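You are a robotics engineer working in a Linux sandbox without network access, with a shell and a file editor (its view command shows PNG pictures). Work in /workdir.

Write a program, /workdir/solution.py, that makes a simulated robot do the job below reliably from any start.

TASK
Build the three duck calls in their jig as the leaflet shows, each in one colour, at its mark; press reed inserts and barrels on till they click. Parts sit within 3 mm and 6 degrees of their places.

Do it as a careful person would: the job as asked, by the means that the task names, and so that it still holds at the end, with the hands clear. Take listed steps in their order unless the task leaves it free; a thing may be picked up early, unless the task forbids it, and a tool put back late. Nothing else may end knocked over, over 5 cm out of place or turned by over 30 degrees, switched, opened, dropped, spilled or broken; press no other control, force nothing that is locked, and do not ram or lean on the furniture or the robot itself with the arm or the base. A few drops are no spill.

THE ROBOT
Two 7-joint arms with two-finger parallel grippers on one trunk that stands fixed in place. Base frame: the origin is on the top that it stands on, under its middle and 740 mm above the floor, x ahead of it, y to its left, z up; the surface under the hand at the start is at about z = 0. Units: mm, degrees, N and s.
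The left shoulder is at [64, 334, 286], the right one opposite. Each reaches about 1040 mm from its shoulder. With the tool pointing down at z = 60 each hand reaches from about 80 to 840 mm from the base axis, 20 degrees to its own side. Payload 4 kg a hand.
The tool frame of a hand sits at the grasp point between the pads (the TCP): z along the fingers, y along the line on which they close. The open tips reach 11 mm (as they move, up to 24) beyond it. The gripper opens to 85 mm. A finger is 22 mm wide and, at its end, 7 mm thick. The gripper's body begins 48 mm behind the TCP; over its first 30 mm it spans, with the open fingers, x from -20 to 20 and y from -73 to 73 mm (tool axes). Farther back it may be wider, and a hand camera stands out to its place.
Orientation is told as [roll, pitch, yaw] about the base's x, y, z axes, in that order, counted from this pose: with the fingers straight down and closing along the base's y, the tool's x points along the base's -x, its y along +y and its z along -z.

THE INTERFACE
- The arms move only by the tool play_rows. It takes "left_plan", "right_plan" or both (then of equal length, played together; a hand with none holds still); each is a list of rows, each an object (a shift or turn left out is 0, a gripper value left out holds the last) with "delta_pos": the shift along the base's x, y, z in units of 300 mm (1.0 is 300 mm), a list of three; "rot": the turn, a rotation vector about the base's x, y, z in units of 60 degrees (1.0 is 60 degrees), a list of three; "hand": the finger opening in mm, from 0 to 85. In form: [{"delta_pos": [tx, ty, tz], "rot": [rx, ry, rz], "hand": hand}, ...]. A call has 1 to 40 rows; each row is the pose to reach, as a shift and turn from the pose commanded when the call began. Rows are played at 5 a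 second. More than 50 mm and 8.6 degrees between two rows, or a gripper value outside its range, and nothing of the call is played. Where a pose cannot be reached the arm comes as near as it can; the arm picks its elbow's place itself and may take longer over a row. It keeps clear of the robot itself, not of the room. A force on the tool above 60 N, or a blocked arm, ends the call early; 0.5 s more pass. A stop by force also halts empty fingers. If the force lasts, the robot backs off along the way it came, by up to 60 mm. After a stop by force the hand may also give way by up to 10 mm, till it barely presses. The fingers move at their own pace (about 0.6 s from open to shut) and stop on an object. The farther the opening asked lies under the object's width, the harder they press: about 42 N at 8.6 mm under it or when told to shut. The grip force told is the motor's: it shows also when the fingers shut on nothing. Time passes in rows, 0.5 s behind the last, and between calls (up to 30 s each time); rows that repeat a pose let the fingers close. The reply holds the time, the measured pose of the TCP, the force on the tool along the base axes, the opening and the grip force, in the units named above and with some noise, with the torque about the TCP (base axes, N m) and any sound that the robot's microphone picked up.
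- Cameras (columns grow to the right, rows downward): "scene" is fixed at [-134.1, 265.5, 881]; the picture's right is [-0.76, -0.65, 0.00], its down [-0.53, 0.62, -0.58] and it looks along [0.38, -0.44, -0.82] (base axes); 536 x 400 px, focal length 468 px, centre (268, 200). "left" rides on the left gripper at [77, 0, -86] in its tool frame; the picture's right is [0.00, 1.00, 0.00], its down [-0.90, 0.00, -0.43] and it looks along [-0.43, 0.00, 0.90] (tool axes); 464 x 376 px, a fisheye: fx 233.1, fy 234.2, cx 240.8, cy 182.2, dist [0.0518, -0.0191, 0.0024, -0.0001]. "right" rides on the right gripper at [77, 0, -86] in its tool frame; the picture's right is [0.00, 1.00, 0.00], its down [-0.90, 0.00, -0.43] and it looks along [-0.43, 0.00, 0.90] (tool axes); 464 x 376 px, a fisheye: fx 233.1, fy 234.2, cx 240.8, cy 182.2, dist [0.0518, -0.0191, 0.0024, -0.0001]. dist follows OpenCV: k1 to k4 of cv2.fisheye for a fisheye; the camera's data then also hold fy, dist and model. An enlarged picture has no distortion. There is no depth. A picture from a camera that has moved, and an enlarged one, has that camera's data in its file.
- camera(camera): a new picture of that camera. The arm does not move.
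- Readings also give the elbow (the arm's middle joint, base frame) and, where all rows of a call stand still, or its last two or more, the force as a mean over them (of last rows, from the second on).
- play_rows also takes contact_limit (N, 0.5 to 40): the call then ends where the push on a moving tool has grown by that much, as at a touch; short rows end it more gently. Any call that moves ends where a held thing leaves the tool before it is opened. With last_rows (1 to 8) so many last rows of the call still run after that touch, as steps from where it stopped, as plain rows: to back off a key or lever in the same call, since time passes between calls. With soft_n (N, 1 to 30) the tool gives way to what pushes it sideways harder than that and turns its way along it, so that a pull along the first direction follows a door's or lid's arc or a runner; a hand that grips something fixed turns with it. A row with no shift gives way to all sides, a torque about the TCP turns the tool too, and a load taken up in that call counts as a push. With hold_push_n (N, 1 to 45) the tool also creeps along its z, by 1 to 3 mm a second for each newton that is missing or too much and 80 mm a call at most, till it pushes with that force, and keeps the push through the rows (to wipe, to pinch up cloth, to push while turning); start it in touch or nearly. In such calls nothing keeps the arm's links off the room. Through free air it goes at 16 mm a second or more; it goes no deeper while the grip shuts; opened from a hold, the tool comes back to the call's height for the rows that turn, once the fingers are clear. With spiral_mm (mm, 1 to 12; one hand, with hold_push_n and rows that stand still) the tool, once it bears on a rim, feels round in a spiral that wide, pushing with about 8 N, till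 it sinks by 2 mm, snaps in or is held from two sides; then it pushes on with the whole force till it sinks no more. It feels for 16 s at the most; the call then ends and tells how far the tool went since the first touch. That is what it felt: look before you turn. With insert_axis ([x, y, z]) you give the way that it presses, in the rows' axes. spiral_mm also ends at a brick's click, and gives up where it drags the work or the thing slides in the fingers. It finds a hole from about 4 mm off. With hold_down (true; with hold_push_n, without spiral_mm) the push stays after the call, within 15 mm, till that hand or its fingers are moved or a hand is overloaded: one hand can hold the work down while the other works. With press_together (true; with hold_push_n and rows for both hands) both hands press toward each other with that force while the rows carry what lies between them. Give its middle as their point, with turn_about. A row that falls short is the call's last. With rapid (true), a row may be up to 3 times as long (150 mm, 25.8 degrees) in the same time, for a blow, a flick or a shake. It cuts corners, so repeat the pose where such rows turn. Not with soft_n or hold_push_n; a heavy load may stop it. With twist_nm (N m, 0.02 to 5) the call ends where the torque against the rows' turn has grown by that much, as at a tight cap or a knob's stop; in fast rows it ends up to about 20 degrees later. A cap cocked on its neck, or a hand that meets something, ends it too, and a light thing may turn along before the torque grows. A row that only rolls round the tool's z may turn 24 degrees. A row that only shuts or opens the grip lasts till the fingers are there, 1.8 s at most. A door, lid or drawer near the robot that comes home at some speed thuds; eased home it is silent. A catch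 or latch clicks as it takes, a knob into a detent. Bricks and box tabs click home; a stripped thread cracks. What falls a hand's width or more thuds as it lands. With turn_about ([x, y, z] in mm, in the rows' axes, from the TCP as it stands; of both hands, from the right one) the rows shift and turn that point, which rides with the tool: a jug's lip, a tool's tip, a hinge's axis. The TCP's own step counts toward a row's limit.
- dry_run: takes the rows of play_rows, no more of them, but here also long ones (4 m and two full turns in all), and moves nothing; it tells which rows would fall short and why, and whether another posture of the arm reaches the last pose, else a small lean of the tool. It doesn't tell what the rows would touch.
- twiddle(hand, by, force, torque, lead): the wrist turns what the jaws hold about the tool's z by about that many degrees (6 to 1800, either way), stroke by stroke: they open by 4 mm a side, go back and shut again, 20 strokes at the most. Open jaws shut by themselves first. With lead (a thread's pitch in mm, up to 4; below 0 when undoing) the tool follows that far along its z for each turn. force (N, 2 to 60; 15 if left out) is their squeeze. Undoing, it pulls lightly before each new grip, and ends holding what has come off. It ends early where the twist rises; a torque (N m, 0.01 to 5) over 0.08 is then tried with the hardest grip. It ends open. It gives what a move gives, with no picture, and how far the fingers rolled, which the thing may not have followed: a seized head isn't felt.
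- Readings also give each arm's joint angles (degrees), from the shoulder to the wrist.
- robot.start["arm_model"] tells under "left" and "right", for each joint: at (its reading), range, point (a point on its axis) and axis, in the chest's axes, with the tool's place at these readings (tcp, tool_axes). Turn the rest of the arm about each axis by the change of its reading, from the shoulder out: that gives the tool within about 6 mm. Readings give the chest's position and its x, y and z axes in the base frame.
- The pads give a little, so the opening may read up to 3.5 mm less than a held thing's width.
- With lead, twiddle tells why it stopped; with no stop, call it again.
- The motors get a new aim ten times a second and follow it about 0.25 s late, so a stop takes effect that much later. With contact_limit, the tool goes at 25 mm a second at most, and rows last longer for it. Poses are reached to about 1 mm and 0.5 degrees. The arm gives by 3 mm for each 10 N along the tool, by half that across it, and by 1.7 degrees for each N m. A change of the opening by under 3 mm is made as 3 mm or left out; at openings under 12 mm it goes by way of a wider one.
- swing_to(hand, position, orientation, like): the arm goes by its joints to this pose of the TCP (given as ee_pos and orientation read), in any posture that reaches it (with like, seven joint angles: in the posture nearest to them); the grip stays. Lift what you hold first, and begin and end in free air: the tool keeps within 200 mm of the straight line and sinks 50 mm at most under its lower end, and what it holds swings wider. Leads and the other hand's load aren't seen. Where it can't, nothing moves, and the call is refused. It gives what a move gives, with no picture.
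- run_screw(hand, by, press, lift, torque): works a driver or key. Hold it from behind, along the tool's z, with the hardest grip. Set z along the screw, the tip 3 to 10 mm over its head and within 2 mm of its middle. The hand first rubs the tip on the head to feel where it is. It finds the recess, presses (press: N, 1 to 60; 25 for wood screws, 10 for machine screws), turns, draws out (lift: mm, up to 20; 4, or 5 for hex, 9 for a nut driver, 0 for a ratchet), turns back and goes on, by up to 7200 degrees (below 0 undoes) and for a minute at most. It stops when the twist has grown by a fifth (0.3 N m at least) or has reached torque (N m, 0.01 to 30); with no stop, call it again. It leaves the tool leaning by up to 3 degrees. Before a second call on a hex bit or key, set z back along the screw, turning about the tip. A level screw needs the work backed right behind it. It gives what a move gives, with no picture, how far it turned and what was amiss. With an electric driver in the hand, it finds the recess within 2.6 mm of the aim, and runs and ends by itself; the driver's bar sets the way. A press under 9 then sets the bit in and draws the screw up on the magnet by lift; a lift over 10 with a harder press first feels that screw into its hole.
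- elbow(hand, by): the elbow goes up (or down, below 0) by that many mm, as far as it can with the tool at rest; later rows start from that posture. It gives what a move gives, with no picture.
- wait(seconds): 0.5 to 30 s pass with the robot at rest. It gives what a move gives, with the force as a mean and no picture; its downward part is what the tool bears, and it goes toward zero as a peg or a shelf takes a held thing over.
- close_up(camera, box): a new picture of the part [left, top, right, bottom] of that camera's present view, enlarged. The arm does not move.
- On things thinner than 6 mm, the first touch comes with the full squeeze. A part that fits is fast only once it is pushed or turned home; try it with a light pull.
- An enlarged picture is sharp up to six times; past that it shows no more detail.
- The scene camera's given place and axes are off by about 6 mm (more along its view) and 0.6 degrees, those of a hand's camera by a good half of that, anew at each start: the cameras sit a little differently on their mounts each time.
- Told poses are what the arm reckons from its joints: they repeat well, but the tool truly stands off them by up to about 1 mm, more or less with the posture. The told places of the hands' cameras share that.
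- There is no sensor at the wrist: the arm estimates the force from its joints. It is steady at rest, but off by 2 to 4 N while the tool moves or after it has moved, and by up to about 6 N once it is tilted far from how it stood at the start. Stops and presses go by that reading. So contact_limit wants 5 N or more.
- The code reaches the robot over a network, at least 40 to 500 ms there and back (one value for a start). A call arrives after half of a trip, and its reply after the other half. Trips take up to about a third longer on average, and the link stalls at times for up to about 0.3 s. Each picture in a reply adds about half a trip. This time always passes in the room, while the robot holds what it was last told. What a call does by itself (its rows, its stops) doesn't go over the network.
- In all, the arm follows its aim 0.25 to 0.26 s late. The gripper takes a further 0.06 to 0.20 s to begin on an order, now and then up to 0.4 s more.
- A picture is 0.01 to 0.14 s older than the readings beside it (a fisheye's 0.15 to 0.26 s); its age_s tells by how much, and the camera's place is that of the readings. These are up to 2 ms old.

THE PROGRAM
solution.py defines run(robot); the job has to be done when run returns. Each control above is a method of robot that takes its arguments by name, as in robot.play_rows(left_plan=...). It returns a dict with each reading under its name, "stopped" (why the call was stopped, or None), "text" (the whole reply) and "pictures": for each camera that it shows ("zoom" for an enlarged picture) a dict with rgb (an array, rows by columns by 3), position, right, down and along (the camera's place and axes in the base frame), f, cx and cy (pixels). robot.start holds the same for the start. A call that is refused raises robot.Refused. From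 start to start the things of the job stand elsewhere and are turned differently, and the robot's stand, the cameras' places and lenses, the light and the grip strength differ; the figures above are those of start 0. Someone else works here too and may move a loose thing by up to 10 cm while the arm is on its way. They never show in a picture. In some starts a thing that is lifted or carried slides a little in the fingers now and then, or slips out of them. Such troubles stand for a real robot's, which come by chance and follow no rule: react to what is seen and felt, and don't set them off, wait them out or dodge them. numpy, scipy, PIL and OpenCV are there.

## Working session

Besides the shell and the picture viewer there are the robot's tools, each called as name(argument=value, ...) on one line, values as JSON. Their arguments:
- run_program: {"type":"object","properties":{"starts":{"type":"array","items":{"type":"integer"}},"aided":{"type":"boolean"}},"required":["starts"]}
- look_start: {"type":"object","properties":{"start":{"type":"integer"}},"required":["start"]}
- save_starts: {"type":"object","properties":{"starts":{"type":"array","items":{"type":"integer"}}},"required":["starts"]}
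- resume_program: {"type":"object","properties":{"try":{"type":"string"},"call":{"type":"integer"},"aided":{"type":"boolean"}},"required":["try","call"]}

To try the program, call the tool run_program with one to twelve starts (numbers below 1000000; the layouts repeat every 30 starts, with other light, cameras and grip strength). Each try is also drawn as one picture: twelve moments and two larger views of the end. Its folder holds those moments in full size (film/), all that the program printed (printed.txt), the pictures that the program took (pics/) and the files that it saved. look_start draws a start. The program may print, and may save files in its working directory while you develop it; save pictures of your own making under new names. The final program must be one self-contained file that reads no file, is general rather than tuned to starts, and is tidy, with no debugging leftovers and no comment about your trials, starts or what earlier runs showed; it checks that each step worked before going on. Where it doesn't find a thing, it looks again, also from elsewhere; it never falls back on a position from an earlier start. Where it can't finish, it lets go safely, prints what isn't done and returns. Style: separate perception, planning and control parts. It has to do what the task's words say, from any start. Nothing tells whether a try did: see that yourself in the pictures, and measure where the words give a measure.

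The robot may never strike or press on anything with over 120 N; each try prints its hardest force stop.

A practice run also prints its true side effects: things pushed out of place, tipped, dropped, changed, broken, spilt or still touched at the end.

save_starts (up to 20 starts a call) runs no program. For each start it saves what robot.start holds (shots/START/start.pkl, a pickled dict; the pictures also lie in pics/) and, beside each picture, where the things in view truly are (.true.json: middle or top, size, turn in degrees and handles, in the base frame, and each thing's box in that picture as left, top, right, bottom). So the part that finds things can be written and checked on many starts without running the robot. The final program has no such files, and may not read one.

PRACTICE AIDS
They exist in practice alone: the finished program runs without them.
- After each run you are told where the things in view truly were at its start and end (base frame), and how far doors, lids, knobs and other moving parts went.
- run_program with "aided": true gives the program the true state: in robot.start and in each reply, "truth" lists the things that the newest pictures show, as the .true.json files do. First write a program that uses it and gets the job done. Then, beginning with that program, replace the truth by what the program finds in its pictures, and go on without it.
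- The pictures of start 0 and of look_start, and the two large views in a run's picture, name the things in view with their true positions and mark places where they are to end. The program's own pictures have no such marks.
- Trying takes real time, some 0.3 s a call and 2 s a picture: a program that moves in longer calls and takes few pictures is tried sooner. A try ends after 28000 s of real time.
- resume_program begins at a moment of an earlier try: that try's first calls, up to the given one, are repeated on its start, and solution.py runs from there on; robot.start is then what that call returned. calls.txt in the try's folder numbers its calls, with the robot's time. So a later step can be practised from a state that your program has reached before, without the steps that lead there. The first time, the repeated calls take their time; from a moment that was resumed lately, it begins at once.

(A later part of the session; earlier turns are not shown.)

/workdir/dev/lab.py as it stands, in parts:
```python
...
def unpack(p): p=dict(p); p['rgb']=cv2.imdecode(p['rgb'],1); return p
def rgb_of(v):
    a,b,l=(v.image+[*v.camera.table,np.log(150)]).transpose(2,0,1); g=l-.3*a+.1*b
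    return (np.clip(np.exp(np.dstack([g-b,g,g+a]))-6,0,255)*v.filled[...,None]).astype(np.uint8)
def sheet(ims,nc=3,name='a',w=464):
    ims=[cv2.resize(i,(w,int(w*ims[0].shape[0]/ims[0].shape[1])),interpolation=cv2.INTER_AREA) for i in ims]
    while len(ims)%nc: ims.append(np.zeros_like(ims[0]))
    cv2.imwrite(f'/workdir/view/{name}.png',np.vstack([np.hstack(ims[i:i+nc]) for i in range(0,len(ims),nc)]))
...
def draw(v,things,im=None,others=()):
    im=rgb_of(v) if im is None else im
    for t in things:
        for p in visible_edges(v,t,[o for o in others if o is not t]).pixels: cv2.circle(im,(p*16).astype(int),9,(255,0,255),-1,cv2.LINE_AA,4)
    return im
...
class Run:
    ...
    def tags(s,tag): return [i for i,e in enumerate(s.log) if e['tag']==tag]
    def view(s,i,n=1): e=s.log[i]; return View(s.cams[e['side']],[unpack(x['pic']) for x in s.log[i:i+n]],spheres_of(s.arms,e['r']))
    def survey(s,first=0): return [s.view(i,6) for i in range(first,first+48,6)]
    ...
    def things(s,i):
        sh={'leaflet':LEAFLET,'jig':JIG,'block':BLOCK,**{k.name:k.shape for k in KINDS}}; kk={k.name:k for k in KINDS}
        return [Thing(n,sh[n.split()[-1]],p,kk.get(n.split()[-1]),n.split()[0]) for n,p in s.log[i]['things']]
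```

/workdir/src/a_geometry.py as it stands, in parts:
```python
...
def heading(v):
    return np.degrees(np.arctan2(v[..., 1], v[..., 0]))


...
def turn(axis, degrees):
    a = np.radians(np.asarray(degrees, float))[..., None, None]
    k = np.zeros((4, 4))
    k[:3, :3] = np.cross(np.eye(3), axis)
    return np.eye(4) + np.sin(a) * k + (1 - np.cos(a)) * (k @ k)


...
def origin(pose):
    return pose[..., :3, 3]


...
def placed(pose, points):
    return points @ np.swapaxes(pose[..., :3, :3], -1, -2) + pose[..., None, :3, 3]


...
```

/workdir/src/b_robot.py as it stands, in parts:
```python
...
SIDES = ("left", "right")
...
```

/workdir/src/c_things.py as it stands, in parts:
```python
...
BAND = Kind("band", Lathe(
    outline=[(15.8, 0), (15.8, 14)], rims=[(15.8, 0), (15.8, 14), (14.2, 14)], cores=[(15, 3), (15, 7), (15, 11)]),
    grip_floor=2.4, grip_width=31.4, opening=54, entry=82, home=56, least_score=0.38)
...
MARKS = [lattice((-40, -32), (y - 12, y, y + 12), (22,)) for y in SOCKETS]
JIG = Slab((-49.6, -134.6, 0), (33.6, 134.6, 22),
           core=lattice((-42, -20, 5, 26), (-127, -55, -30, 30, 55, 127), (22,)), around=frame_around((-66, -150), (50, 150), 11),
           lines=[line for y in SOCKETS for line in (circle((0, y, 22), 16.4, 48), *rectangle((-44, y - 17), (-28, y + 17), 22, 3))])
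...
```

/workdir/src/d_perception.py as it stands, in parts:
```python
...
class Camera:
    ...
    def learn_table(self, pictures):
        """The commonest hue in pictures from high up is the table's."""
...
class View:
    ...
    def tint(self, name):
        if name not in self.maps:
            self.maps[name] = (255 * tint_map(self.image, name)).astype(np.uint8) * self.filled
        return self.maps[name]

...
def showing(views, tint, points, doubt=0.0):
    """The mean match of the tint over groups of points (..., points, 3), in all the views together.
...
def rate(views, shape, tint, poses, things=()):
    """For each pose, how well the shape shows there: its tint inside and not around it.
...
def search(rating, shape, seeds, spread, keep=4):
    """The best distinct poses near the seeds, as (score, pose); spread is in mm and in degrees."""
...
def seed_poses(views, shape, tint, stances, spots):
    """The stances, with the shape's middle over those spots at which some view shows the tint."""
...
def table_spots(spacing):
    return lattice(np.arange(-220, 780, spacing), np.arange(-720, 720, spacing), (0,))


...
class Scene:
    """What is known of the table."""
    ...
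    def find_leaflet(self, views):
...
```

```bash
cd /workdir; cat src/g_job.py; cat dev/footer.py dev/lab.py dev/ed.py dev/summ.py dev/t7.py src/build.sh dev/exp.sh
```

```text
# ======================================================================================
# Control: the job
# ======================================================================================

STATIONS = ((230, 500, -90), (310, 330, 90), (230, 40, 90), (400, 190, -90))
MORE_STATIONS = ((90, 590, -30), (430, 500, -120), (200, 180, 170), (470, 60, 120))
TILES = [(x, y, x + 130, y + 130) for y in (2, 112) for x in (56, 176, 296)]
HOVER = 45.0
TOUCH = 9.0
PRESS = 40.0
ATTEMPTS = 5


@dataclass
class Load:
    """A part in a hand."""
    part: Thing
    held: np.ndarray   # its pose in the tool frame

    def tool_for(self, pose):
        return pose @ inverse(self.held)

    def foot(self, hand):
        return origin(hand.pose @ self.held)


class Job:
    def __init__(self, robot):
        self.link = Link(robot)
        self.hands = {side: Hand(side, self.link) for side in SIDES}
        self.arms = {side: ArmModel(side, robot.start) for side in SIDES}
        self.cameras = {side: Camera(side, robot.start) for side in SIDES}
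        self.scene = Scene()
        self.planner = Planner(self.arms, self.scene)

    # ---- getting about

    def rise(self, hand):
        if origin(hand.pose)[2] < HIGH - 5:
            hand.go(self.arms[hand.side].raised(hand.pose, HIGH), rest=0)

    def swing(self, side, posture):
        """Go to a posture high over the table, in swings short enough to stay near their chords."""
        hand, arm = self.hands[side], self.arms[side]
        if np.linalg.norm(origin(hand.pose) - origin(arm.pose(posture))) < 4 and np.abs(hand.posture - posture).max() < 12:
            return
        self.rise(hand)
        start = hand.posture
        count = int(np.abs(posture - start)[:6].max() / 60) + 1
        for t in np.arange(1, count + 1) / count:
            q = start + t * (posture - start)
            pose = arm.pose(q)
            hand.swing(at_height(pose, max(origin(pose)[2], HIGH)), q)

    def travel(self, side, posture):
        for other in SIDES:
            if other != side:
                self.swing(other, self.planner.parked[other])
        self.swing(side, posture)

    def park(self):
        for hand in self.hands.values():
            self.rise(hand)
        for side in sorted(SIDES, key=lambda side: -origin(self.hands[side].pose)[1] * self.arms[side].outward):
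            self.swing(side, self.planner.parked[side])

    # ---- looking

    def robot_spheres(self):
        rods = [rod for side in SIDES for rod in self.arms[side].rods(self.hands[side].posture)[:4]]
        centres, radii = rod_spheres([*MAST, *rods])
        for hand in self.hands.values():
            spheres = hand_spheres(hand.opening)
            centres, radii = np.vstack([centres, placed(hand.pose, spheres[:, :3])]), np.r_[radii, spheres[:, 3]]
        return centres, radii

    def look(self, hand, points, tag=""):
        """An enlarged view of the points."""
        camera = self.cameras[hand.side]
        return View(camera, [hand.zoom(camera.box(hand.pose, points))], self.robot_spheres())

    def survey(self, stations):
        """Wide views of the table from high up, with each hand in turn."""
        views = []
        for side, hand in self.hands.items():
            outward, camera, shots = self.arms[side].outward, self.cameras[side], []
            for x, y, yaw in stations:
                self.travel(side, self.planner.hover_posture(side, tool_pose((x, y * outward, HIGH), yaw=yaw * outward)))
                hand.pause()
                shots.append(([hand.zoom(box) for box in TILES], self.robot_spheres()))
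            if camera.table is None:
                camera.learn_table([picture for pictures, _ in shots for picture in pictures])
            views += [View(camera, pictures, spheres) for pictures, spheres in shots]
        return views

    def calibrate_cameras(self):
        """View the jig with each hand from two sides and two heights, and fit the cameras to that."""
        jig, seen = self.scene.jig, []
        for side, hand in self.hands.items():
            views = []
            for posture, poses in self.planner.viewpoints(side, jig):
                self.travel(side, posture)
                for pose in poses:
                    hand.go(pose, rest=2)
                    views.append(self.look(hand, placed(jig.pose, JIG.corners), "jig"))
            hand.set_fingers(0)
            fingers = Thing("fingers", FINGER_FACES, hand.pose)
            finger_view = self.look(hand, placed(fingers.pose, FINGER_FACES.corners), "fingers")
            hand.set_fingers(85)
            pose, misfit = calibrate(self.cameras[side], jig, views, fingers, finger_view)
            note("misfit", misfit)
            if misfit > 1.5:
                raise Trouble(f"the {side} camera's views of the jig don't agree")
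            seen.append(pose)
        mean = blend(*seen, 0.5)
        jig.pose = shift(origin(mean) * (1, 1, 0)) @ turn(Z, heading(mean[:3, 0]))

    def take_stock(self):
        """Find everything; where something doesn't show, look again from other places."""
        scene, views = self.scene, []
        for stations in (STATIONS, MORE_STATIONS):
            views += self.survey(stations)
            scene.find_leaflet(views)
            if scene.leaflet and not scene.jig:
                scene.find_jig(views)
                if scene.jig:
                    self.calibrate_cameras()
            if scene.jig:
                scene.find_parts(views)
                if all(part.pose is not None for part in scene.parts):
                    return
        if not scene.jig:
            raise Trouble("the jig or the leaflet wasn't found")

    # ---- taking a part

    def locate(self, hand, part, grip):
        """Hover over a part and look at it till the hand stands right."""
        for _ in range(3):
            before = part.pose
            hand.go(backed_off(part.pose @ grip), opening=part.kind.opening, rest=2)
            framed = self.scene.block if part.kind is INSERT else part
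            points = placed(framed.pose, framed.shape.corners)
            view = self.look(hand, np.vstack([points + (9, 9, 0), points - (9, 9, 0)]), "pick")
            if not self.scene.find_near(view, part) or np.linalg.norm(rotvec_between(before, part.pose)) > 15:
                break
            if np.linalg.norm(origin(part.pose) - origin(before)) < 6:
                return
        raise Trouble(f"the {part.name} isn't where it was")

    def pick(self, hand, part, plan):
        kind = part.kind
        self.travel(hand.side, plan.posture)
        self.locate(hand, part, plan.grip)
        grasp = part.pose @ plan.grip
        for stage in (backed_off(grasp, 45), backed_off(grasp, 8), grasp):
            if hand.move(stage, step=10, contact_limit=8)["stopped"]:
                raise Trouble(f"the fingers met something on the way to the {part.name}")
        hand.set_fingers(kind.grip_width + 4)
        hand.set_fingers(0)
        note("grip", hand.opening, origin(hand.pose) - origin(grasp), hand.force)
        if not hand.holds(kind):
            raise Trouble(f"the fingers didn't get hold of the {part.name}")
        part.pose = shift(-hand.pose[:3, 1] * local(hand.pose, part.middle)[1]) @ part.pose
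        return Load(part, inverse(hand.pose) @ part.pose)

    def carry(self, hand, load, plan):
        lifted = at_height(hand.pose, origin(plan.route[0])[2])
        hand.go(shift(25 * Z) @ hand.pose, step=10, rest=0)
        hand.go(lifted, *plan.route[1:], step=28, rest=0)

    # ---- putting it on

    def sight(self, hand, load, goal, colour):
        """From above the goal, see how the part sits in the hand; returns the goal as this hand sees it."""
        scene, part, call = self.scene, load.part, self.scene.calls[colour]
        hand.go(load.tool_for(at_height(goal, part.kind.entry + HOVER)), step=15, rest=2)
        if not hand.holds(part.kind):
            raise Trouble(f"the {part.name} has left the fingers")
        part.pose = hand.pose @ load.held
        ring = circle(origin(goal) * (1, 1, 0) + 22 * Z, 50, 8)[0]
        view = self.look(hand, np.vstack([placed(part.pose, part.shape.corners), ring]), "hover")
        part.pose, _ = fit_held(view, part, hand.pose, hand.opening)
        load.held = inverse(hand.pose) @ part.pose
        jig, jig_share, _ = fit([view], scene.jig, (1, 1, 0, 0, 0, 0.15), scene.around(scene.jig))
        seen = shift(origin(jig @ inverse(scene.jig.pose) @ goal) - origin(goal))
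        note("jig", jig_share, origin(seen))
        if call:
            bell = Thing("bell", BELL.shape, seen @ call[0].pose)
            fitted, bell_share, _ = fit([view], bell, (0.5, 0.5, 0, 0, 0, 0), scene.around(call[0]))
            note("bell", bell_share, origin(fitted) - origin(bell.pose))
        return seen @ goal

    def lower(self, hand, load, goal):
        """Lower the part towards its goal till it stops or clicks; returns how far above home it is then."""
        kind = load.part.kind
        hand.go(load.tool_for(at_height(goal, kind.entry + 15)), step=12)
        for height in (9, 3):
            hand.nudge((origin(at_height(goal, kind.entry + height)) - load.foot(hand)) * (0.6, 0.6, 1))
        hand.tare()
        way = (origin(goal) + kind.tight * Z - load.foot(hand)) * (0.5, 0.5, 1)
        hand.move(shift(way) @ hand.pose, step=3, contact_limit=7)
        note("lowered", load.foot(hand) - origin(goal), hand.push)
        for _ in range(50):
            rest = load.foot(hand)[2] - kind.home
            limit = PRESS if kind.clicks and rest < kind.tight else TOUCH
            if self.link.clicked or hand.push[2] > limit or rest < -8 or not hand.holds(kind):
                break
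            hand.nudge(-2 * Z)
        note("pressed", _, load.foot(hand) - origin(goal), hand.push, self.link.clicked)
        return rest

    def seat(self, hand, load, goal, colour):
        """Bring the held part home; where it meets a rim, look again and feel around."""
        part = load.part
        for offsets in ([(0, 0, 0)], [(0, 0, 0), *circle(0, 1.7, 6)[0]], circle(0, 3, 10)[0]):
            seen = self.sight(hand, load, goal, colour)
            for offset in offsets:
                self.link.clicked = False
                rest = self.lower(hand, load, shift(offset) @ seen)
                if not hand.holds(part.kind):
                    raise Trouble(f"the {part.name} has left the fingers")
                if self.link.clicked if part.kind.clicks else abs(rest) < 3.5:
                    return
                if rest < part.kind.tight - 3:
                    raise Trouble(f"the {part.name} didn't click")
        raise Trouble(f"the {part.name} doesn't go on")

    def let_go(self, hand, opening):
        for _ in range(4):
            if np.linalg.norm(hand.push) < 5:
                break
            hand.nudge(hand.push * (GIVE / 2, GIVE / 2, GIVE) * 0.9)
        hand.set_fingers(opening)
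        hand.go(backed_off(hand.pose), step=15, rest=2)

    def mount(self, kind, colour):
        scene, call = self.scene, self.scene.calls[colour]
        goal = scene.home(kind, colour)
        goals = goal[None] if kind.keyed else goal @ turn(Z, np.arange(0, 360, 30.0))
        parts = [part for part in scene.loose if part.kind is kind and part.colour in (colour, "brass") and part.pose is not None]
        if not parts:
            raise Trouble(f"no {kind.name} was found for the {colour} call")
        part = min(parts, key=lambda part: np.linalg.norm(part.middle - origin(goal)))
        plan = self.planner.transfer(part, goals, call)
        if plan is None:
            raise Trouble(f"no way was found to bring the {part.name} to the jig")
        hand = self.hands[plan.side]
        note("==", part.name, plan.side, plan.cost, tool_angles(part.pose @ plan.grip), tool_angles(plan.goal @ plan.grip))
        load = self.pick(hand, part, plan)
        self.carry(hand, load, plan)
        self.seat(hand, load, plan.goal, colour)
        self.let_go(hand, kind.opening)
        part.pose = plan.goal
        call.append(part)
        view = self.look(hand, placed(part.pose, part.shape.corners * 1.3), "done")
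        fitted, share, _ = fit([view], part, (1, 1, 0, 0, 0, 0), scene.around(part))
        note("done", share, origin(fitted) - origin(part.pose))

    def recover(self):
        for hand in self.hands.values():
            if origin(hand.pose)[2] < HIGH - 5:
                if 5 < hand.opening and hand.reading("grasp_force") > 10:
                    raise SystemError("holding")
                hand.set_fingers(max(hand.opening, 55))
                self.rise(hand)
        self.take_stock()

    def work(self):
        self.park()
        self.take_stock()
        for kind in KINDS:
            for colour in COLOURS:
                for attempt in range(2):
                    try:
                        self.mount(kind, colour)
                        break
                    except Trouble as trouble:
                        print(self.link.readings["clock"], trouble)
                        note("TROUBLE", trouble)
                        self.recover()
                else:
                    return
        self.park()


def run(robot):
    Job(robot).work()


import pickle, traceback, time
np.set_printoptions(precision=2, suppress=True, linewidth=200)
LOG = []; NOTES = open('notes.txt', 'w')
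def note(*a): print(*[round(float(v), 2) if isinstance(v, (float, np.floating)) else v for v in a], file=NOTES, flush=True)
_look, _run = Job.look, run
def zoom(self, box):
    r = self.link.call("close_up", camera=self.side, box=[int(v) for v in box]); p = r["pictures"]["zoom"]
    q = dict(p); q['rgb'] = cv2.imencode('.png', p['rgb'])[1]
    LOG.append(dict(side=self.side, pic=q, truth=r.get('truth'), r={k: v for k, v in self.link.readings.items() if k not in ('pictures', 'text', 'truth')}, tag='tile')); return p
def look(self, hand, points, tag=''):
    v = _look(self, hand, points, tag)
    LOG[-1].update(tag=tag, table=v.camera.table, corr=v.camera.correction, things=[(t.name, t.pose.copy()) for t in self.scene.things]); note('pic', len(LOG) - 1, tag, 't', self.link.readings['clock']); return v
Hand.zoom, Job.look = zoom, look
def run(robot):
    try: _run(robot)
    except Exception: note(traceback.format_exc()); print(traceback.format_exc()[-200:])
    pickle.dump((dict(robot.start), LOG), open('log.pkl', 'wb'))
import sys,time,glob,pickle,json; sys.path.insert(0,'/workdir/dev')
from truth import *
exec(''.join(open(f).read() for f in sorted(glob.glob('/workdir/src/[a-g]_*.py'))))
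np.set_printoptions(precision=2,suppress=True,linewidth=170)
_s=open('/workdir/dev/plantest.py').read(); exec(_s[_s.index('def truthworld'):_s.index("if __name__")])
def truth_of(s):
    s%=30; return truthworld({(t['name'],tuple(t['centre'])):t for u in (s,s+30) if u<50 for t in things(u)}.values())
def unpack(p): p=dict(p); p['rgb']=cv2.imdecode(p['rgb'],1); return p
def rgb_of(v):
    a,b,l=(v.image+[*v.camera.table,np.log(150)]).transpose(2,0,1); g=l-.3*a+.1*b
    return (np.clip(np.exp(np.dstack([g-b,g,g+a]))-6,0,255)*v.filled[...,None]).astype(np.uint8)
def sheet(ims,nc=3,name='a',w=464):
    ims=[cv2.resize(i,(w,int(w*ims[0].shape[0]/ims[0].shape[1])),interpolation=cv2.INTER_AREA) for i in ims]
    while len(ims)%nc: ims.append(np.zeros_like(ims[0]))
    cv2.imwrite(f'/workdir/view/{name}.png',np.vstack([np.hstack(ims[i:i+nc]) for i in range(0,len(ims),nc)]))
def spheres_of(arms,r):
    C,R=rod_spheres([*MAST,*(rod for h in SIDES for rod in arms[h].rods(np.array(r[h+'_joint angles']))[:4])])
    for h in SIDES:
        S=hand_spheres(r[h+'_grip_width']); C=np.vstack([C,placed(tool_pose(r[h+'_ee_pos'],*r[h+'_orientation']),S[:,:3])]); R=np.r_[R,S[:,3]]
    return C,R
def load_survey(run):
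    st,out=pickle.load(open(run+'/survey.pkl','rb')); cams={h:Camera(h,st) for h in SIDES}; arms={h:ArmModel(h,st) for h in SIDES}
    for h in SIDES: cams[h].learn_table([unpack(p) for k,p,r in out if k==h])
    return [View(cams[out[i][0]],[unpack(p) for k,p,r in out[i:i+6]],spheres_of(arms,out[i][2])) for i in range(0,48,6)],cams
def draw(v,things,im=None,others=()):
    im=rgb_of(v) if im is None else im
    for t in things:
        for p in visible_edges(v,t,[o for o in others if o is not t]).pixels: cv2.circle(im,(p*16).astype(int),9,(255,0,255),-1,cv2.LINE_AA,4)
    return im
def note(*a): print(*[round(float(v), 2) if isinstance(v, (float, np.floating)) else v for v in a])
class Run:
    def __init__(s,d):
        s.start,s.log=pickle.load(open(glob.glob(f'/workdir/runs/{d}*')[0]+'/log.pkl','rb')); s.arms={h:ArmModel(h,s.start) for h in SIDES}; s.cams={h:Camera(h,s.start) for h in SIDES}
        for e in s.log:
            if 'table' in e: s.cams[e['side']].table=e['table']; s.cams[e['side']].correction=e['corr']
    def tags(s,tag): return [i for i,e in enumerate(s.log) if e['tag']==tag]
    def view(s,i,n=1): e=s.log[i]; return View(s.cams[e['side']],[unpack(x['pic']) for x in s.log[i:i+n]],spheres_of(s.arms,e['r']))
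    def survey(s,first=0): return [s.view(i,6) for i in range(first,first+48,6)]
    def tool(s,i): e=s.log[i]; return tool_pose(e['r'][e['side']+'_ee_pos'],*e['r'][e['side']+'_orientation'])
    def rgb(s,i): return unpack(s.log[i]['pic'])['rgb'][:,:,::-1].copy()
    def things(s,i):
        sh={'leaflet':LEAFLET,'jig':JIG,'block':BLOCK,**{k.name:k.shape for k in KINDS}}; kk={k.name:k for k in KINDS}
        return [Thing(n,sh[n.split()[-1]],p,kk.get(n.split()[-1]),n.split()[0]) for n,p in s.log[i]['things']]
def sub(f,*pairs):
    p='/workdir/src/'+f; s=open(p).read()
    for a,b in pairs:
        assert a in s,a
        s=s.replace(a,b)
    open(p,'w').write(s)
def between(f,a,b,new):
    p='/workdir/src/'+f; s=open(p).read(); i=s.index(a); j=s.index(b,i) if b else len(s)
    open(p,'w').write(s[:i]+new+s[j:])
import sys,glob,re
for d in sorted(glob.glob(f'/workdir/runs/{sys.argv[1]}*')):
    T=open(d+'/notes.txt').read().split('\n== ')[1:]; out=[]
    for t in T:
        w=t.split(); n=len(re.findall(r'^lowered',t,re.M)); g=re.search(r'^grip (\S+)',t,re.M); dn=re.search(r'^done (\S+)',t,re.M)
        out.append(f"{w[1][:3]}{w[2][0].upper()}{float(w[3]):.0f} g{g and g[1]} x{n}"+(f" d{dn[1]}" if dn else '')+(' T' if 'TROUBLE' in t else ''))
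    print(d.split('start')[1],'|'.join(out))
from lab import *
R=Run('020_start6'); T=R.things(R.tags('done')[-1])
class Sc: things=T
P=Planner(R.arms,Sc); part=[t for t in T if t.name=='orange insert'][0]; jig=T[1]
pl=P.transfer(part,(jig.pose@shift((0,85,60)))[None],[t for t in T if np.linalg.norm(origin(t.pose)[:2]-(309,170))<5]); print(pl and (pl.side,pl.cost,tool_angles(part.pose@pl.grip)))
cd /workdir/src; cat [a-g]_*.py ../dev/footer.py > ../solution.py; python3 -m py_compile ../solution.py
cd /workdir/src; cat [a-g]_*.py ../dev/$1.py > ../solution.py; python3 -m py_compile ../solution.py
```

```bash
cd /workdir; python3 dev/summ.py 023; for s in 12 15 11; do echo "--- $s"; head -60 runs/023_start$s/notes.txt | cut -c1-220; done; cat dev/truth.py; sed -n 1,25p dev/plantest.py; nproc; free -g
```

```text
10 belR2 g19.6 x1 d0.58|belL1 g19.6 x1 d0.43 T
11 belL0 g19.2 x1 d0.48|belL0 g18.8 x1 d0.57|belR2 g19.2 x1 d0.5|banR1 g31.6 x1 d0.47|banR1 g32.4 x1 d0.39|banR3 g32.0 x1 d0.37|insL4 g16.0 x1 d0.42|insL4 g16.0 x1 d0.44|insR3 g16.0 x1 d0.42|barL7 g32.8 x1 d0.33|barR6 g33.2 x1 d0.38 T
12 
13 belR0 g19.2 x1 d0.5|belR0 g19.2 x1 d0.53|belL0 g19.5 x1 d0.54|banR1 g31.7 x1 d0.54|banL4 g32.5 x1 d0.49|banR11 g32.0 x1 d0.37|insL4 g16.1 x1 d0.45|insR4 g16.1 x1 d0.45|insR4 g16.1 x1 d0.49|barR9 g32.8 x1 d0.45 T
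14 belR0 g19.5 x1 d0.44|belR0 g19.2 x0 T
15 belL0 g19.6 x1 d0.5|belR0 g19.6 x1 d0.61|belR4 g19.2 x1 d0.67|banR1 gNone x0 T|banR1 g32.4 x1 d0.45|banL1 gNone x0 T|banL1 gNone x0 T
16 belL2 g19.1 x1 d0.55|belR0 g19.1 x1 d0.55|belR2 g19.1 x1 d0.51|banR3 g31.9 x1 d0.37|banL2 g31.9 x1 d0.53|banL1 g31.7 x1 d0.44|insL11 g16.1 x3 d0.34|insL8 g16.1 x18 T
9 belL0 g19.7 x0 T
--- 12
leaflet 0.35 [ 491.94 -231.98    0.  ]
jig [0.18 0.5  0.   0.  ] [array([ 477.23, -244.3 ,    0.  ]), array([ 549.15, -240.84,    0.  ]), array([ 481.82, -312.27,    0.  ]), array([ 553.75, -309.08,    0.  ])]
pic 48 fingers t 107.7
misfit inf
Traceback (most recent call last):
  File "solution.py", line 1637, in run
    try: _run(robot)
         ~~~~^^^^^^^
  File "solution.py", line 1620, in run
    Job(robot).work()
    ~~~~~~~~~~~~~~~^^
  File "solution.py", line 1603, in work
    self.take_stock()
    ~~~~~~~~~~~~~~~^^
  File "solution.py", line 1459, in take_stock
    self.calibrate_cameras()
    ~~~~~~~~~~~~~~~~~~~~~~^^
  File "solution.py", line 1445, in calibrate_cameras
    raise Trouble(f"the {side} camera's views of the jig don't agree")
<run_path>.Trouble: the left camera's views of the jig don't agree

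--- 15
leaflet 0.5 [536.78 -15.76   0.  ]
jig [0.92 0.37 0.24 0.16] [array([357.02, -13.54,   0.  ]), array([285.07, -16.19,   0.  ]), array([ 547.01, -161.45,    0.  ]), array([ 562.54, -231.76,    0.  ])]
pic 48 jig t 145.8
pic 49 jig t 148.6
pic 50 jig t 164.7
pic 51 jig t 167.6
pic 52 fingers t 170.4
fingers 0.34 [-0.    4.97 -6.53] [0.82, 0.86, 0.87, 0.91]
calibrated [-0.63 -1.93 -0.73 -0.02  0.02 -2.36  0.63 -2.8  -0.44  0.25 -0.17  0.4 ] [356.46 -15.5   -0.73] -0.26
misfit 0.26
pic 53 jig t 195.6
pic 54 jig t 198.5
pic 55 jig t 214.2
pic 56 jig t 217.1
pic 57 fingers t 219.9
fingers 0.38 [ 0.   -4.47 -2.52] [0.91, 0.94, 0.98, 0.92]
calibrated [ 0.38 -1.65 -0.12  0.    0.04 -1.49 -0.31 -2.03 -4.09 -0.13  0.03 -0.41] [357.47 -15.18  -0.12] 0.62
misfit 0.2
block 0.74 [[0.02 0.   0.5 ]
 [0.05 0.28 0.01]
 [0.61 0.   0.  ]] [-1.79  1.79]
bell orange [0.87 0.38 0.37 0.36 0.3  0.22]
bell green [0.86 0.86 0.43 0.42 0.42 0.39]
bell white [0.67 0.4  0.4  0.38 0.38 0.38]
band brass [0.64 0.6  0.5  0.27 0.26 0.21]
barrel orange [0.81 0.47 0.44 0.39 0.39 0.36]
barrel green [0.84 0.47 0.45 0.41 0.38 0.37]
barrel white [0.8  0.49 0.42 0.41 0.37 0.36]
ends orange barrel [1.87 3.58]
settle 0.23 [ 484.36 -202.45   16.3 ]
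ends green barrel [3.37 1.72]
settle 0.44 [162.21 -72.66  16.3 ]
ends white barrel [2.5  0.91]
settle 0.75 [ 432.43 -434.39   16.3 ]
== orange bell left 0.0 [ 0.  0. 90.] [ 0.    0.   90.18]
pic 58 pick t 251.7
near orange bell [(0.99, array([-0.07, -0.23,  0.  ]))]
settle 0.37 [235.88 -30.96  37.  ]
grip 19.6 [-0.38 -0.04 -0.01] [ 2.  -0.8 -1.6]
pic 59 hover t 269.2
held 0.53 [ 0.02  0.52 -0.26] slid 0.58 [-0.05  0.22 -0.06] [0.15 0.   0.  ]
jig 0.84 [ 0.69 -0.41  0.  ]
lowered [ 0.32 -0.63 -0.26] [-0.5 -0.6 -0.8]
pressed 3 [ 1.12 -0.93 -0.66] [-1.3  0.2  9.8] False
pic 60 done t 288.5
done 0.5 [ 1.63 -1.36  0.  ]
== green bell right 0.0 [ 0.  0. 90.] [ 0.    0.   90.18]
pic 61 pick t 307.9
near green bell [(0.99, array([2.23, 0.6 , 0.  ]))]
settle 0.48 [482.61 -92.98  37.  ]
grip 19.6 [-0.11  0.28  0.49] [1.  1.  1.2]
pic 62 hover t 325.7
held 0.45 [-1.35  0.32  0.07] slid 0.48 [0.04 0.2  0.25] [ 0.33  0.   -0.  ]
jig 0.86 [ 0.3  -0.24  0.  ]
lowered [-0.6   0.42  0.48] [1.3 0.1 1.2]
pressed 3 [ 0.45  1.06 -0.13] [-0.5 -0.9 11.8] False
pic 63 done t 346.6
done 0.61 [ 0.57 -0.41  0.  ]
== white bell right 3.75 [  0. -30. 120.] [  0.   -30.   120.18]
pic 64 pick t 357.0
--- 11
leaflet 0.47 [573.47 -74.25   0.  ]
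jig [0.92 0.39 0.11 0.1 ] [array([356.6 , -63.87,   0.  ]), array([284.6 , -63.68,   0.  ]), array([ 574.36, -121.12,    0.  ]), array([ 595.05, -190.08,    0.  ])]
pic 48 jig t 117.0
pic 49 jig t 119.2
pic 50 jig t 133.4
pic 51 jig t 135.6
pic 52 fingers t 137.6
fingers 0.44 [0.   3.63 0.49] [0.85, 0.87, 0.85, 0.91]
calibrated [ 1.57 -0.43 -0.03  0.    0.03 -0.94 -0.59 -0.2  -0.88 -0.18  0.3   0.89] [358.17 -64.3   -0.03] -1.09
misfit 0.21
pic 53 jig t 160.8
pic 54 jig t 162.9
pic 55 jig t 176.7
pic 56 jig t 178.9
pic 57 fingers t 181.0
fingers 0.5 [ 0.   -4.85 -2.05] [0.87, 0.88, 0.85, 0.91]
calibrated [ 1.1  -1.08 -0.41 -0.05  0.01  1.23  0.97 -0.45  2.16  0.13 -0.12 -0.94] [357.7  -64.95  -0.41] 1.07
misfit 0.26
block 0.78 [[0.59 0.   0.  ]
 [0.   0.22 0.16]
 [0.01 0.   0.44]] [ 2.24 -2.24]
bell orange [0.73 0.71 0.36 0.34 0.34 0.27]
bell green [0.85 0.8  0.65 0.47 0.46 0.45]
bell white [0.74 0.39 0.38 0.37 0.36 0.35]
band brass [0.56 0.54 0.44 0.22 0.21 0.2 ]
barrel orange [0.77 0.44 0.42 0.39 0.36 0.35]
barrel green [0.85 0.5  0.46 0.38 0.36 0.36]
barrel white [0.51 0.48 0.45 0.45 0.4  0.38]
ends orange barrel [2.8 1.1]
settle 0.32 [ 501.07 -186.03   16.3 ]
ends green barrel [2.56 1.49]
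settle 0.31 [ 262.74 -119.06   16.3 ]
leaflet 0.53 [572.32 -74.06   0.  ]
block 0.76 [[0.5  0.   0.  ]
 [0.   0.34 0.09]
 [0.01 0.   0.39]] [ 4.39 -4.39]
bell orange [0.81 0.7  0.39 0.38 0.35 0.31]
bell green [0.85 0.85 0.44 0.44 0.42 0.19]
bell white [0.67 0.42 0.39 0.38 0.37 0.34]
band brass [0.55 0.5  0.47 0.24 0.19 0.19]
barrel orange [0.8  0.44 0.4  0.38 0.36 0.36]
barrel green [0.87 0.47 0.43 0.41 0.37 0.35]
barrel white [0.5  0.5  0.48 0.43 0.39 0.37]
ends orange barrel [5.63 2.7 ]
settle 0.3 [ 503.07 -184.38   16.3 ]
ends green barrel [5.25 2.68]
settle 0.3 [ 262.74 -118.79   16.3 ]
== orange bell left 0.0 [ 0.  0. 60.] [ 0.    0.   59.99]
pic 106 pick t 294.6
near orange bell [(0.99, array([0. , 2.5, 0. ]))]
settle 0.54 [533.96 186.89  37.  ]
grip 19.2 [0.04 0.51 0.29] [ 1.6 -0.6  0.1]
pic 107 hover t 309.0
held 0.44 [ 0.8  -0.06  0.07] slid 0.51 [-0.53 -0.49  1.57] [ 0.36 -0.2  -0.  ]
jig 0.64 [0.39 0.33 0.  ]
lowered [ 0.26  0.22 -0.13] [ 2.1 -2.   3.3]
pressed 2 [ 0.31  0.01 -0.33] [ 0.5 -0.1 10.3] False
pic 108 done t 323.8
done 0.48 [ 0.32 -0.11  0.  ]
== green bell left 0.0 [0. 0. 0.] [ 0.    0.   -0.01]
import json,pickle,numpy as np
def things(s):
    T={}
    for c in ['scene','left','right']:
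        for t in json.load(open(f'/workdir/shots/{s}/pics/000_{c}.true.json'))['things']:
            T[(t['name'],tuple(t['centre']))]=t
    return list(T.values())
def start(s): return pickle.load(open(f'/workdir/shots/{s}/start.pkl','rb'))
import sys,time; sys.path.insert(0,'/workdir/dev')
from truth import *
exec(''.join(open('/workdir/src/'+f).read() for f in ['a_geometry.py','b_robot.py','c_things.py','e_planning.py']))
np.set_printoptions(precision=0,suppress=True,linewidth=170)
import json,glob
def truthworld(T):
    W=[]
    for t in T:
        n=t['name']; c=np.array(t['centre'],float); col=n.split()[0]
        if 'leaflet' in n: W.append(Thing('leaflet',LEAFLET,shift(c*(1,1,0))@turn(Z,t['yaw']+90)@shift((-96,0,0))@LEAFLET_STANCE,berth=8))
        elif 'block' in n: W.append(Thing('block',BLOCK,shift(c*(1,1,0))@turn(Z,t['yaw']+90)))
        else:
            k={'bell':BELL,'band':BAND,'insert':INSERT,'barrel':BARREL}[n.split()[-1]]
            P=shift(c)@turn(Z,t['yaw']+(90 if k is INSERT else 0))@turn(Y,t['tilt'])@shift(-k.shape.length/2*Z)
            W.append(Thing(n,k.shape,P,k,col if k is not BAND else 'brass'))
    return W
if __name__=='__main__':
  J=json.load(open('/workdir/dev/jigs.json'))
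  for s in map(int,sys.argv[1:]):
    st=start(s); T={(t['name'],tuple(t['centre'])):t for u in (s,s+30) if u<50 for t in things(u)}.values()
    W=truthworld(T); jig=Thing('jig',JIG,shift((J[str(s)][0],J[str(s)][1],0))@turn(Z,J[str(s)][2])); W.append(jig)
    arms={h:ArmModel(h,st) for h in SIDES}; P=Planner(arms,W); out=[]; t0=time.time(); done={c:[] for c in COLOURS}
    for k in (BELL,BAND,INSERT,BARREL):
        for i,p in enumerate([w for w in W if w.kind is k]):
            c=COLOURS[i] if k is BAND else p.colour
2
               total        used        free      shared  buff/cache   available
Mem:               3           0           3           0           0           3
Swap:              0           0           0
```

```bash
cd /workdir; cat > dev/t8.py <<'E'
from lab import *
R=Run(sys.argv[1])
for h in SIDES:
    if R.cams[h].table is None: R.cams[h].learn_table([unpack(e['pic']) for e in R.log[:48] if e['side']==h])
V=R.survey(int(sys.argv[2]) if len(sys.argv)>2 else 0)
sheet([rgb_of(v) for v in V],3,w=520)
E
cd dev; python3 t8.py 023_start12; cat jigs.json | head -c 1500
```

```text
cat: jigs.json: No such file or directory
```

View /workdir/view/a.png

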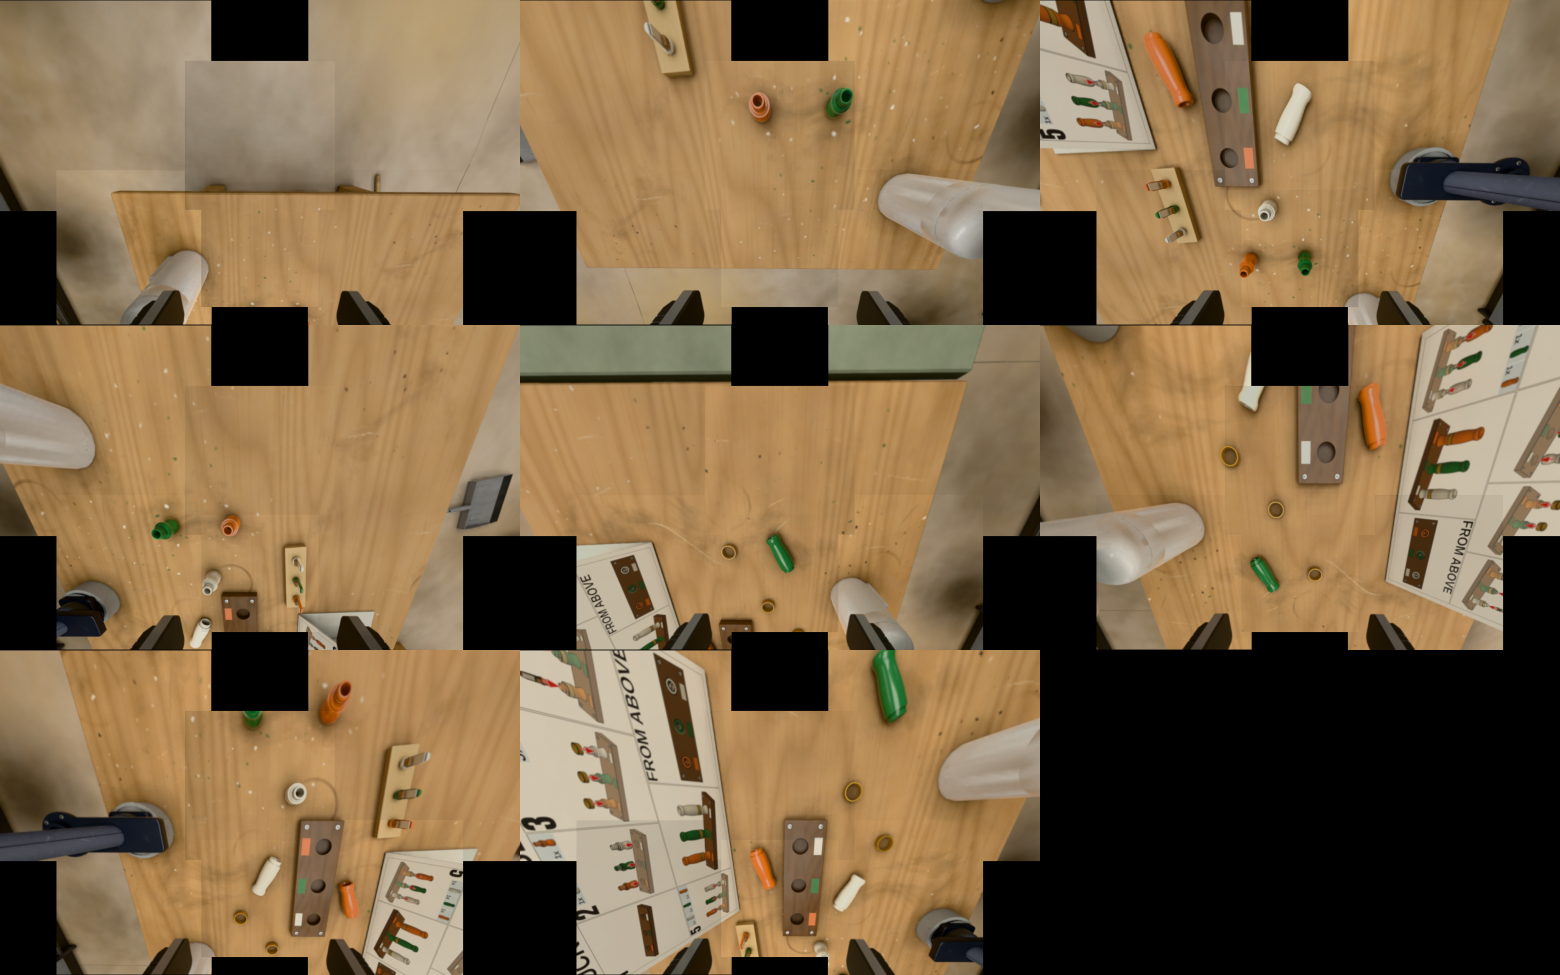

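```bash
cd /workdir/dev; cat > t9.py <<'E'
from lab import *
R=Run(sys.argv[1])
for h in SIDES:
    if R.cams[h].table is None: R.cams[h].learn_table([unpack(e['pic']) for e in R.log[:48] if e['side']==h])
V=R.survey(0)
S=Scene(); S.find_leaflet(V)
def rating(poses):
    marks = showing(V, "any", placed(poses, np.vstack(MARKS)))
    return (rate(V, JIG, "dark", poses, S.things) + marks) / 2
seeds = seed_poses(V, JIG, "dark", turn(Z, np.arange(0, 360, 12.0)), table_spots(12))
print(len(seeds))
for sc,p in search(rating, JIG, seeds, (6, 4), keep=12): print(round(sc,2),origin(p),heading(p[:3,0]).round(), rate(V,JIG,'dark',p[None],S.things))
sheet([cv2.cvtColor(v.tint('dark'),cv2.COLOR_GRAY2BGR) for v in V],3,w=400)
E
python3 t9.py 023_start12; ls /workdir /workdir/runs | head -80
```

```text
leaflet 0.35 [ 491.94 -231.98    0.  ]
27336
0.57 [ 477.23 -244.3     0.  ] -177.0 [0.15]
0.56 [ 481.82 -312.27    0.  ] -177.0 [0.12]
0.55 [ 285.96 -115.7     0.  ] 180.0 [0.17]
0.55 [ 497.09 -232.99    0.  ] -119.0 [0.17]
0.54 [-197.76  -54.54    0.  ] -88.0 [0.15]
0.5 [ 543.75 -168.      0.  ] 0.0 [0.]
0.5 [ 576.25 -360.      0.  ] 180.0 [0.]
0.5 [ 576.25 -312.      0.  ] 180.0 [0.]
0.5 [ 576.25 -252.      0.  ] 180.0 [0.]
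0.5 [ 589.73 -208.56    0.  ] -144.0 [0.]
0.5 [ 664.57 -148.98    0.  ] 45.0 [0.]
0.5 [ 540.04 -224.07    0.  ] 145.0 [0.]
/workdir:
__pycache__
dev
pics
runs
shots
solution.py
src
start0
view

/workdir/runs:
002_start1
004_start0
005_start0
006_start0
007_start0
008_start0
009_start4
010_start4
011_start4
012_start4
014_start4
015_start0
015_start1
016_start4
017_start4
018_start4
019_start4
020_start2
020_start3
020_start5
020_start6
020_start7
020_start8
021_start4
022_start4
023_start10
023_start11
023_start12
023_start13
023_start14
023_start15
023_start16
023_start9
```

View /workdir/view/a.png

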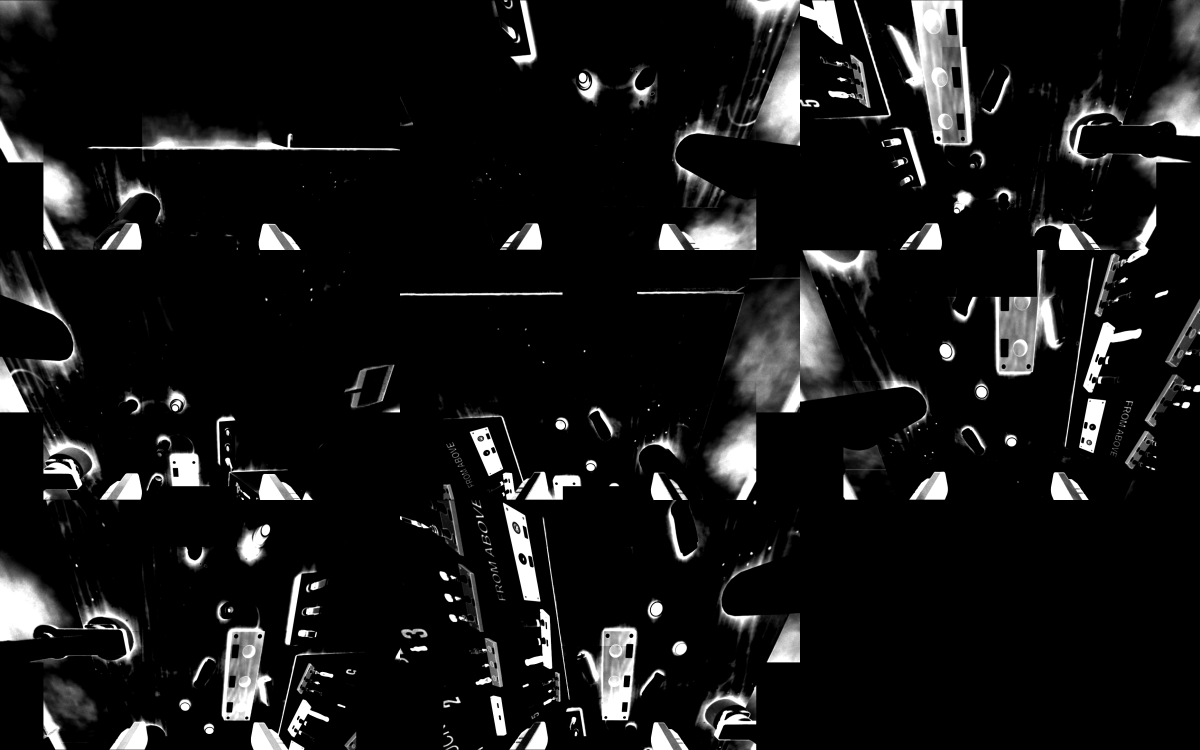

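```bash
cd /workdir; grep -n -A4 "== brass" runs/023_start15/notes.txt | cut -c1-200; grep -n "^band" runs/023_start15/notes.txt; cd dev; cat > t10.py <<'E'
from lab import *
R=Run('023_start15'); P=R.tags('pick'); print(P)
ims=[]
for i in P[3:]:
    v=R.view(i); ims+= [draw(v,[t for t in R.things(i) if t.kind is BAND]), cv2.cvtColor(v.tint('brass'),cv2.COLOR_GRAY2BGR)]
    print([(t['name'],t['centre']) for t in R.log[i]['truth'] or []] if R.log[i]['truth'] else None)
sheet(ims,4,w=330)
E
python3 t10.py
```

```text
71:== brass band right 0.99 [  0.   0. 150.] [  0.     0.   150.18]
72-pic 67 pick t 406.6
73-near brass band []
74-TROUBLE the brass band isn't where it was
75-leaflet 0.54 [538.11 -15.54   0.  ]
--
89:== brass band right 1.44 [  0.   0. 150.] [  0.     0.   150.18]
90-pic 116 pick t 538.5
91-near brass band [(0.92, array([ 0.34, -2.62,  0.  ]))]
92-settle 0.55 [297.44 176.41   7.  ]
93-grip 32.4 [0.36 0.99 0.36] [1.8 0.2 0. ]
--
102:== brass band left 0.99 [ 0.  0. 90.] [ 0.    0.   90.18]
103-pic 119 pick t 597.0
104-near brass band [(0.81, array([ 0.67, -3.32,  0.  ]))]
105-settle 0.32 [ 249.61 -148.22    7.  ]
106-TROUBLE the brass band isn't where it was
--
121:== brass band left 0.99 [ 0.  0. 90.] [ 0.    0.   90.18]
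122-pic 168 pick t 735.3
123-near brass band [(0.8, array([ 0.28, -3.65,  0.  ]))]
124-settle 0.33 [ 249.37 -147.8     7.  ]
125-TROUBLE the brass band isn't where it was
25:band brass [0.64 0.6  0.5  0.27 0.26 0.21]
79:band brass [0.64 0.6  0.41 0.27 0.25 0.22]
111:band brass [0.63 0.41 0.26 0.26 0.22 0.19]
130:band brass [0.63 0.4  0.26 0.25 0.19 0.18]
[58, 61, 64, 67, 116, 119, 168]
[('orange call bell', [359.0, 70.0, 45.0]), ('brass band', [298.0, 178.0, 7.0]), ('green call bell', [359.0, -15.0, 45.0]), ('brass band', [387.0, -270.0, 7.0]), ('white call bell', [359.0, -100.0, 45.0]), ('brass band', [250.0, -147.0, 7.0]), ('orange reed insert', [441.0, 173.0, 39.0]), ('orange call barrel', [488.0, -203.0, 16.0]), ('green reed insert', [446.0, 220.0, 39.0]), ('green call barrel', [163.0, -71.0, 16.0]), ('white reed insert', [451.0, 268.0, 39.0]), ('white call barrel', [433.0, -437.0, 16.0]), ('reed block', [446.0, 220.0, 10.0]), ('duck call set leaflet', [634.0, -14.0, 133.0])]
[('orange call bell', [359.0, 70.0, 45.0]), ('brass band', [298.0, 178.0, 7.0]), ('green call bell', [359.0, -15.0, 45.0]), ('brass band', [387.0, -270.0, 7.0]), ('white call bell', [359.0, -100.0, 45.0]), ('brass band', [250.0, -147.0, 7.0]), ('orange reed insert', [441.0, 173.0, 39.0]), ('orange call barrel', [488.0, -203.0, 16.0]), ('green reed insert', [446.0, 220.0, 39.0]), ('green call barrel', [163.0, -71.0, 16.0]), ('white reed insert', [451.0, 268.0, 39.0]), ('white call barrel', [433.0, -437.0, 16.0]), ('reed block', [446.0, 220.0, 10.0]), ('duck call set leaflet', [634.0, -14.0, 133.0])]
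[('orange call bell', [358.0, 71.0, 45.0]), ('brass band', [358.0, 71.0, 63.0]), ('green call bell', [359.0, -15.0, 45.0]), ('brass band', [387.0, -270.0, 7.0]), ('white call bell', [359.0, -100.0, 45.0]), ('brass band', [250.0, -147.0, 7.0]), ('orange reed insert', [441.0, 173.0, 39.0]), ('orange call barrel', [488.0, -203.0, 16.0]), ('green reed insert', [446.0, 220.0, 39.0]), ('green call barrel', [163.0, -71.0, 16.0]), ('white reed insert', [451.0, 268.0, 39.0]), ('white call barrel', [433.0, -437.0, 16.0]), ('duck call set leaflet', [634.0, -14.0, 133.0]), ('reed block', [446.0, 220.0, 10.0])]
[('orange call bell', [358.0, 71.0, 45.0]), ('brass band', [358.0, 71.0, 63.0]), ('green call bell', [359.0, -15.0, 45.0]), ('brass band', [387.0, -270.0, 7.0]), ('white call bell', [359.0, -100.0, 45.0]), ('brass band', [250.0, -147.0, 7.0]), ('orange reed insert', [441.0, 173.0, 39.0]), ('orange call barrel', [488.0, -203.0, 16.0]), ('green reed insert', [446.0, 220.0, 39.0]), ('green call barrel', [163.0, -71.0, 16.0]), ('white reed insert', [451.0, 268.0, 39.0]), ('white call barrel', [433.0, -437.0, 16.0]), ('duck call set leaflet', [634.0, -14.0, 133.0]), ('reed block', [446.0, 220.0, 10.0])]
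```

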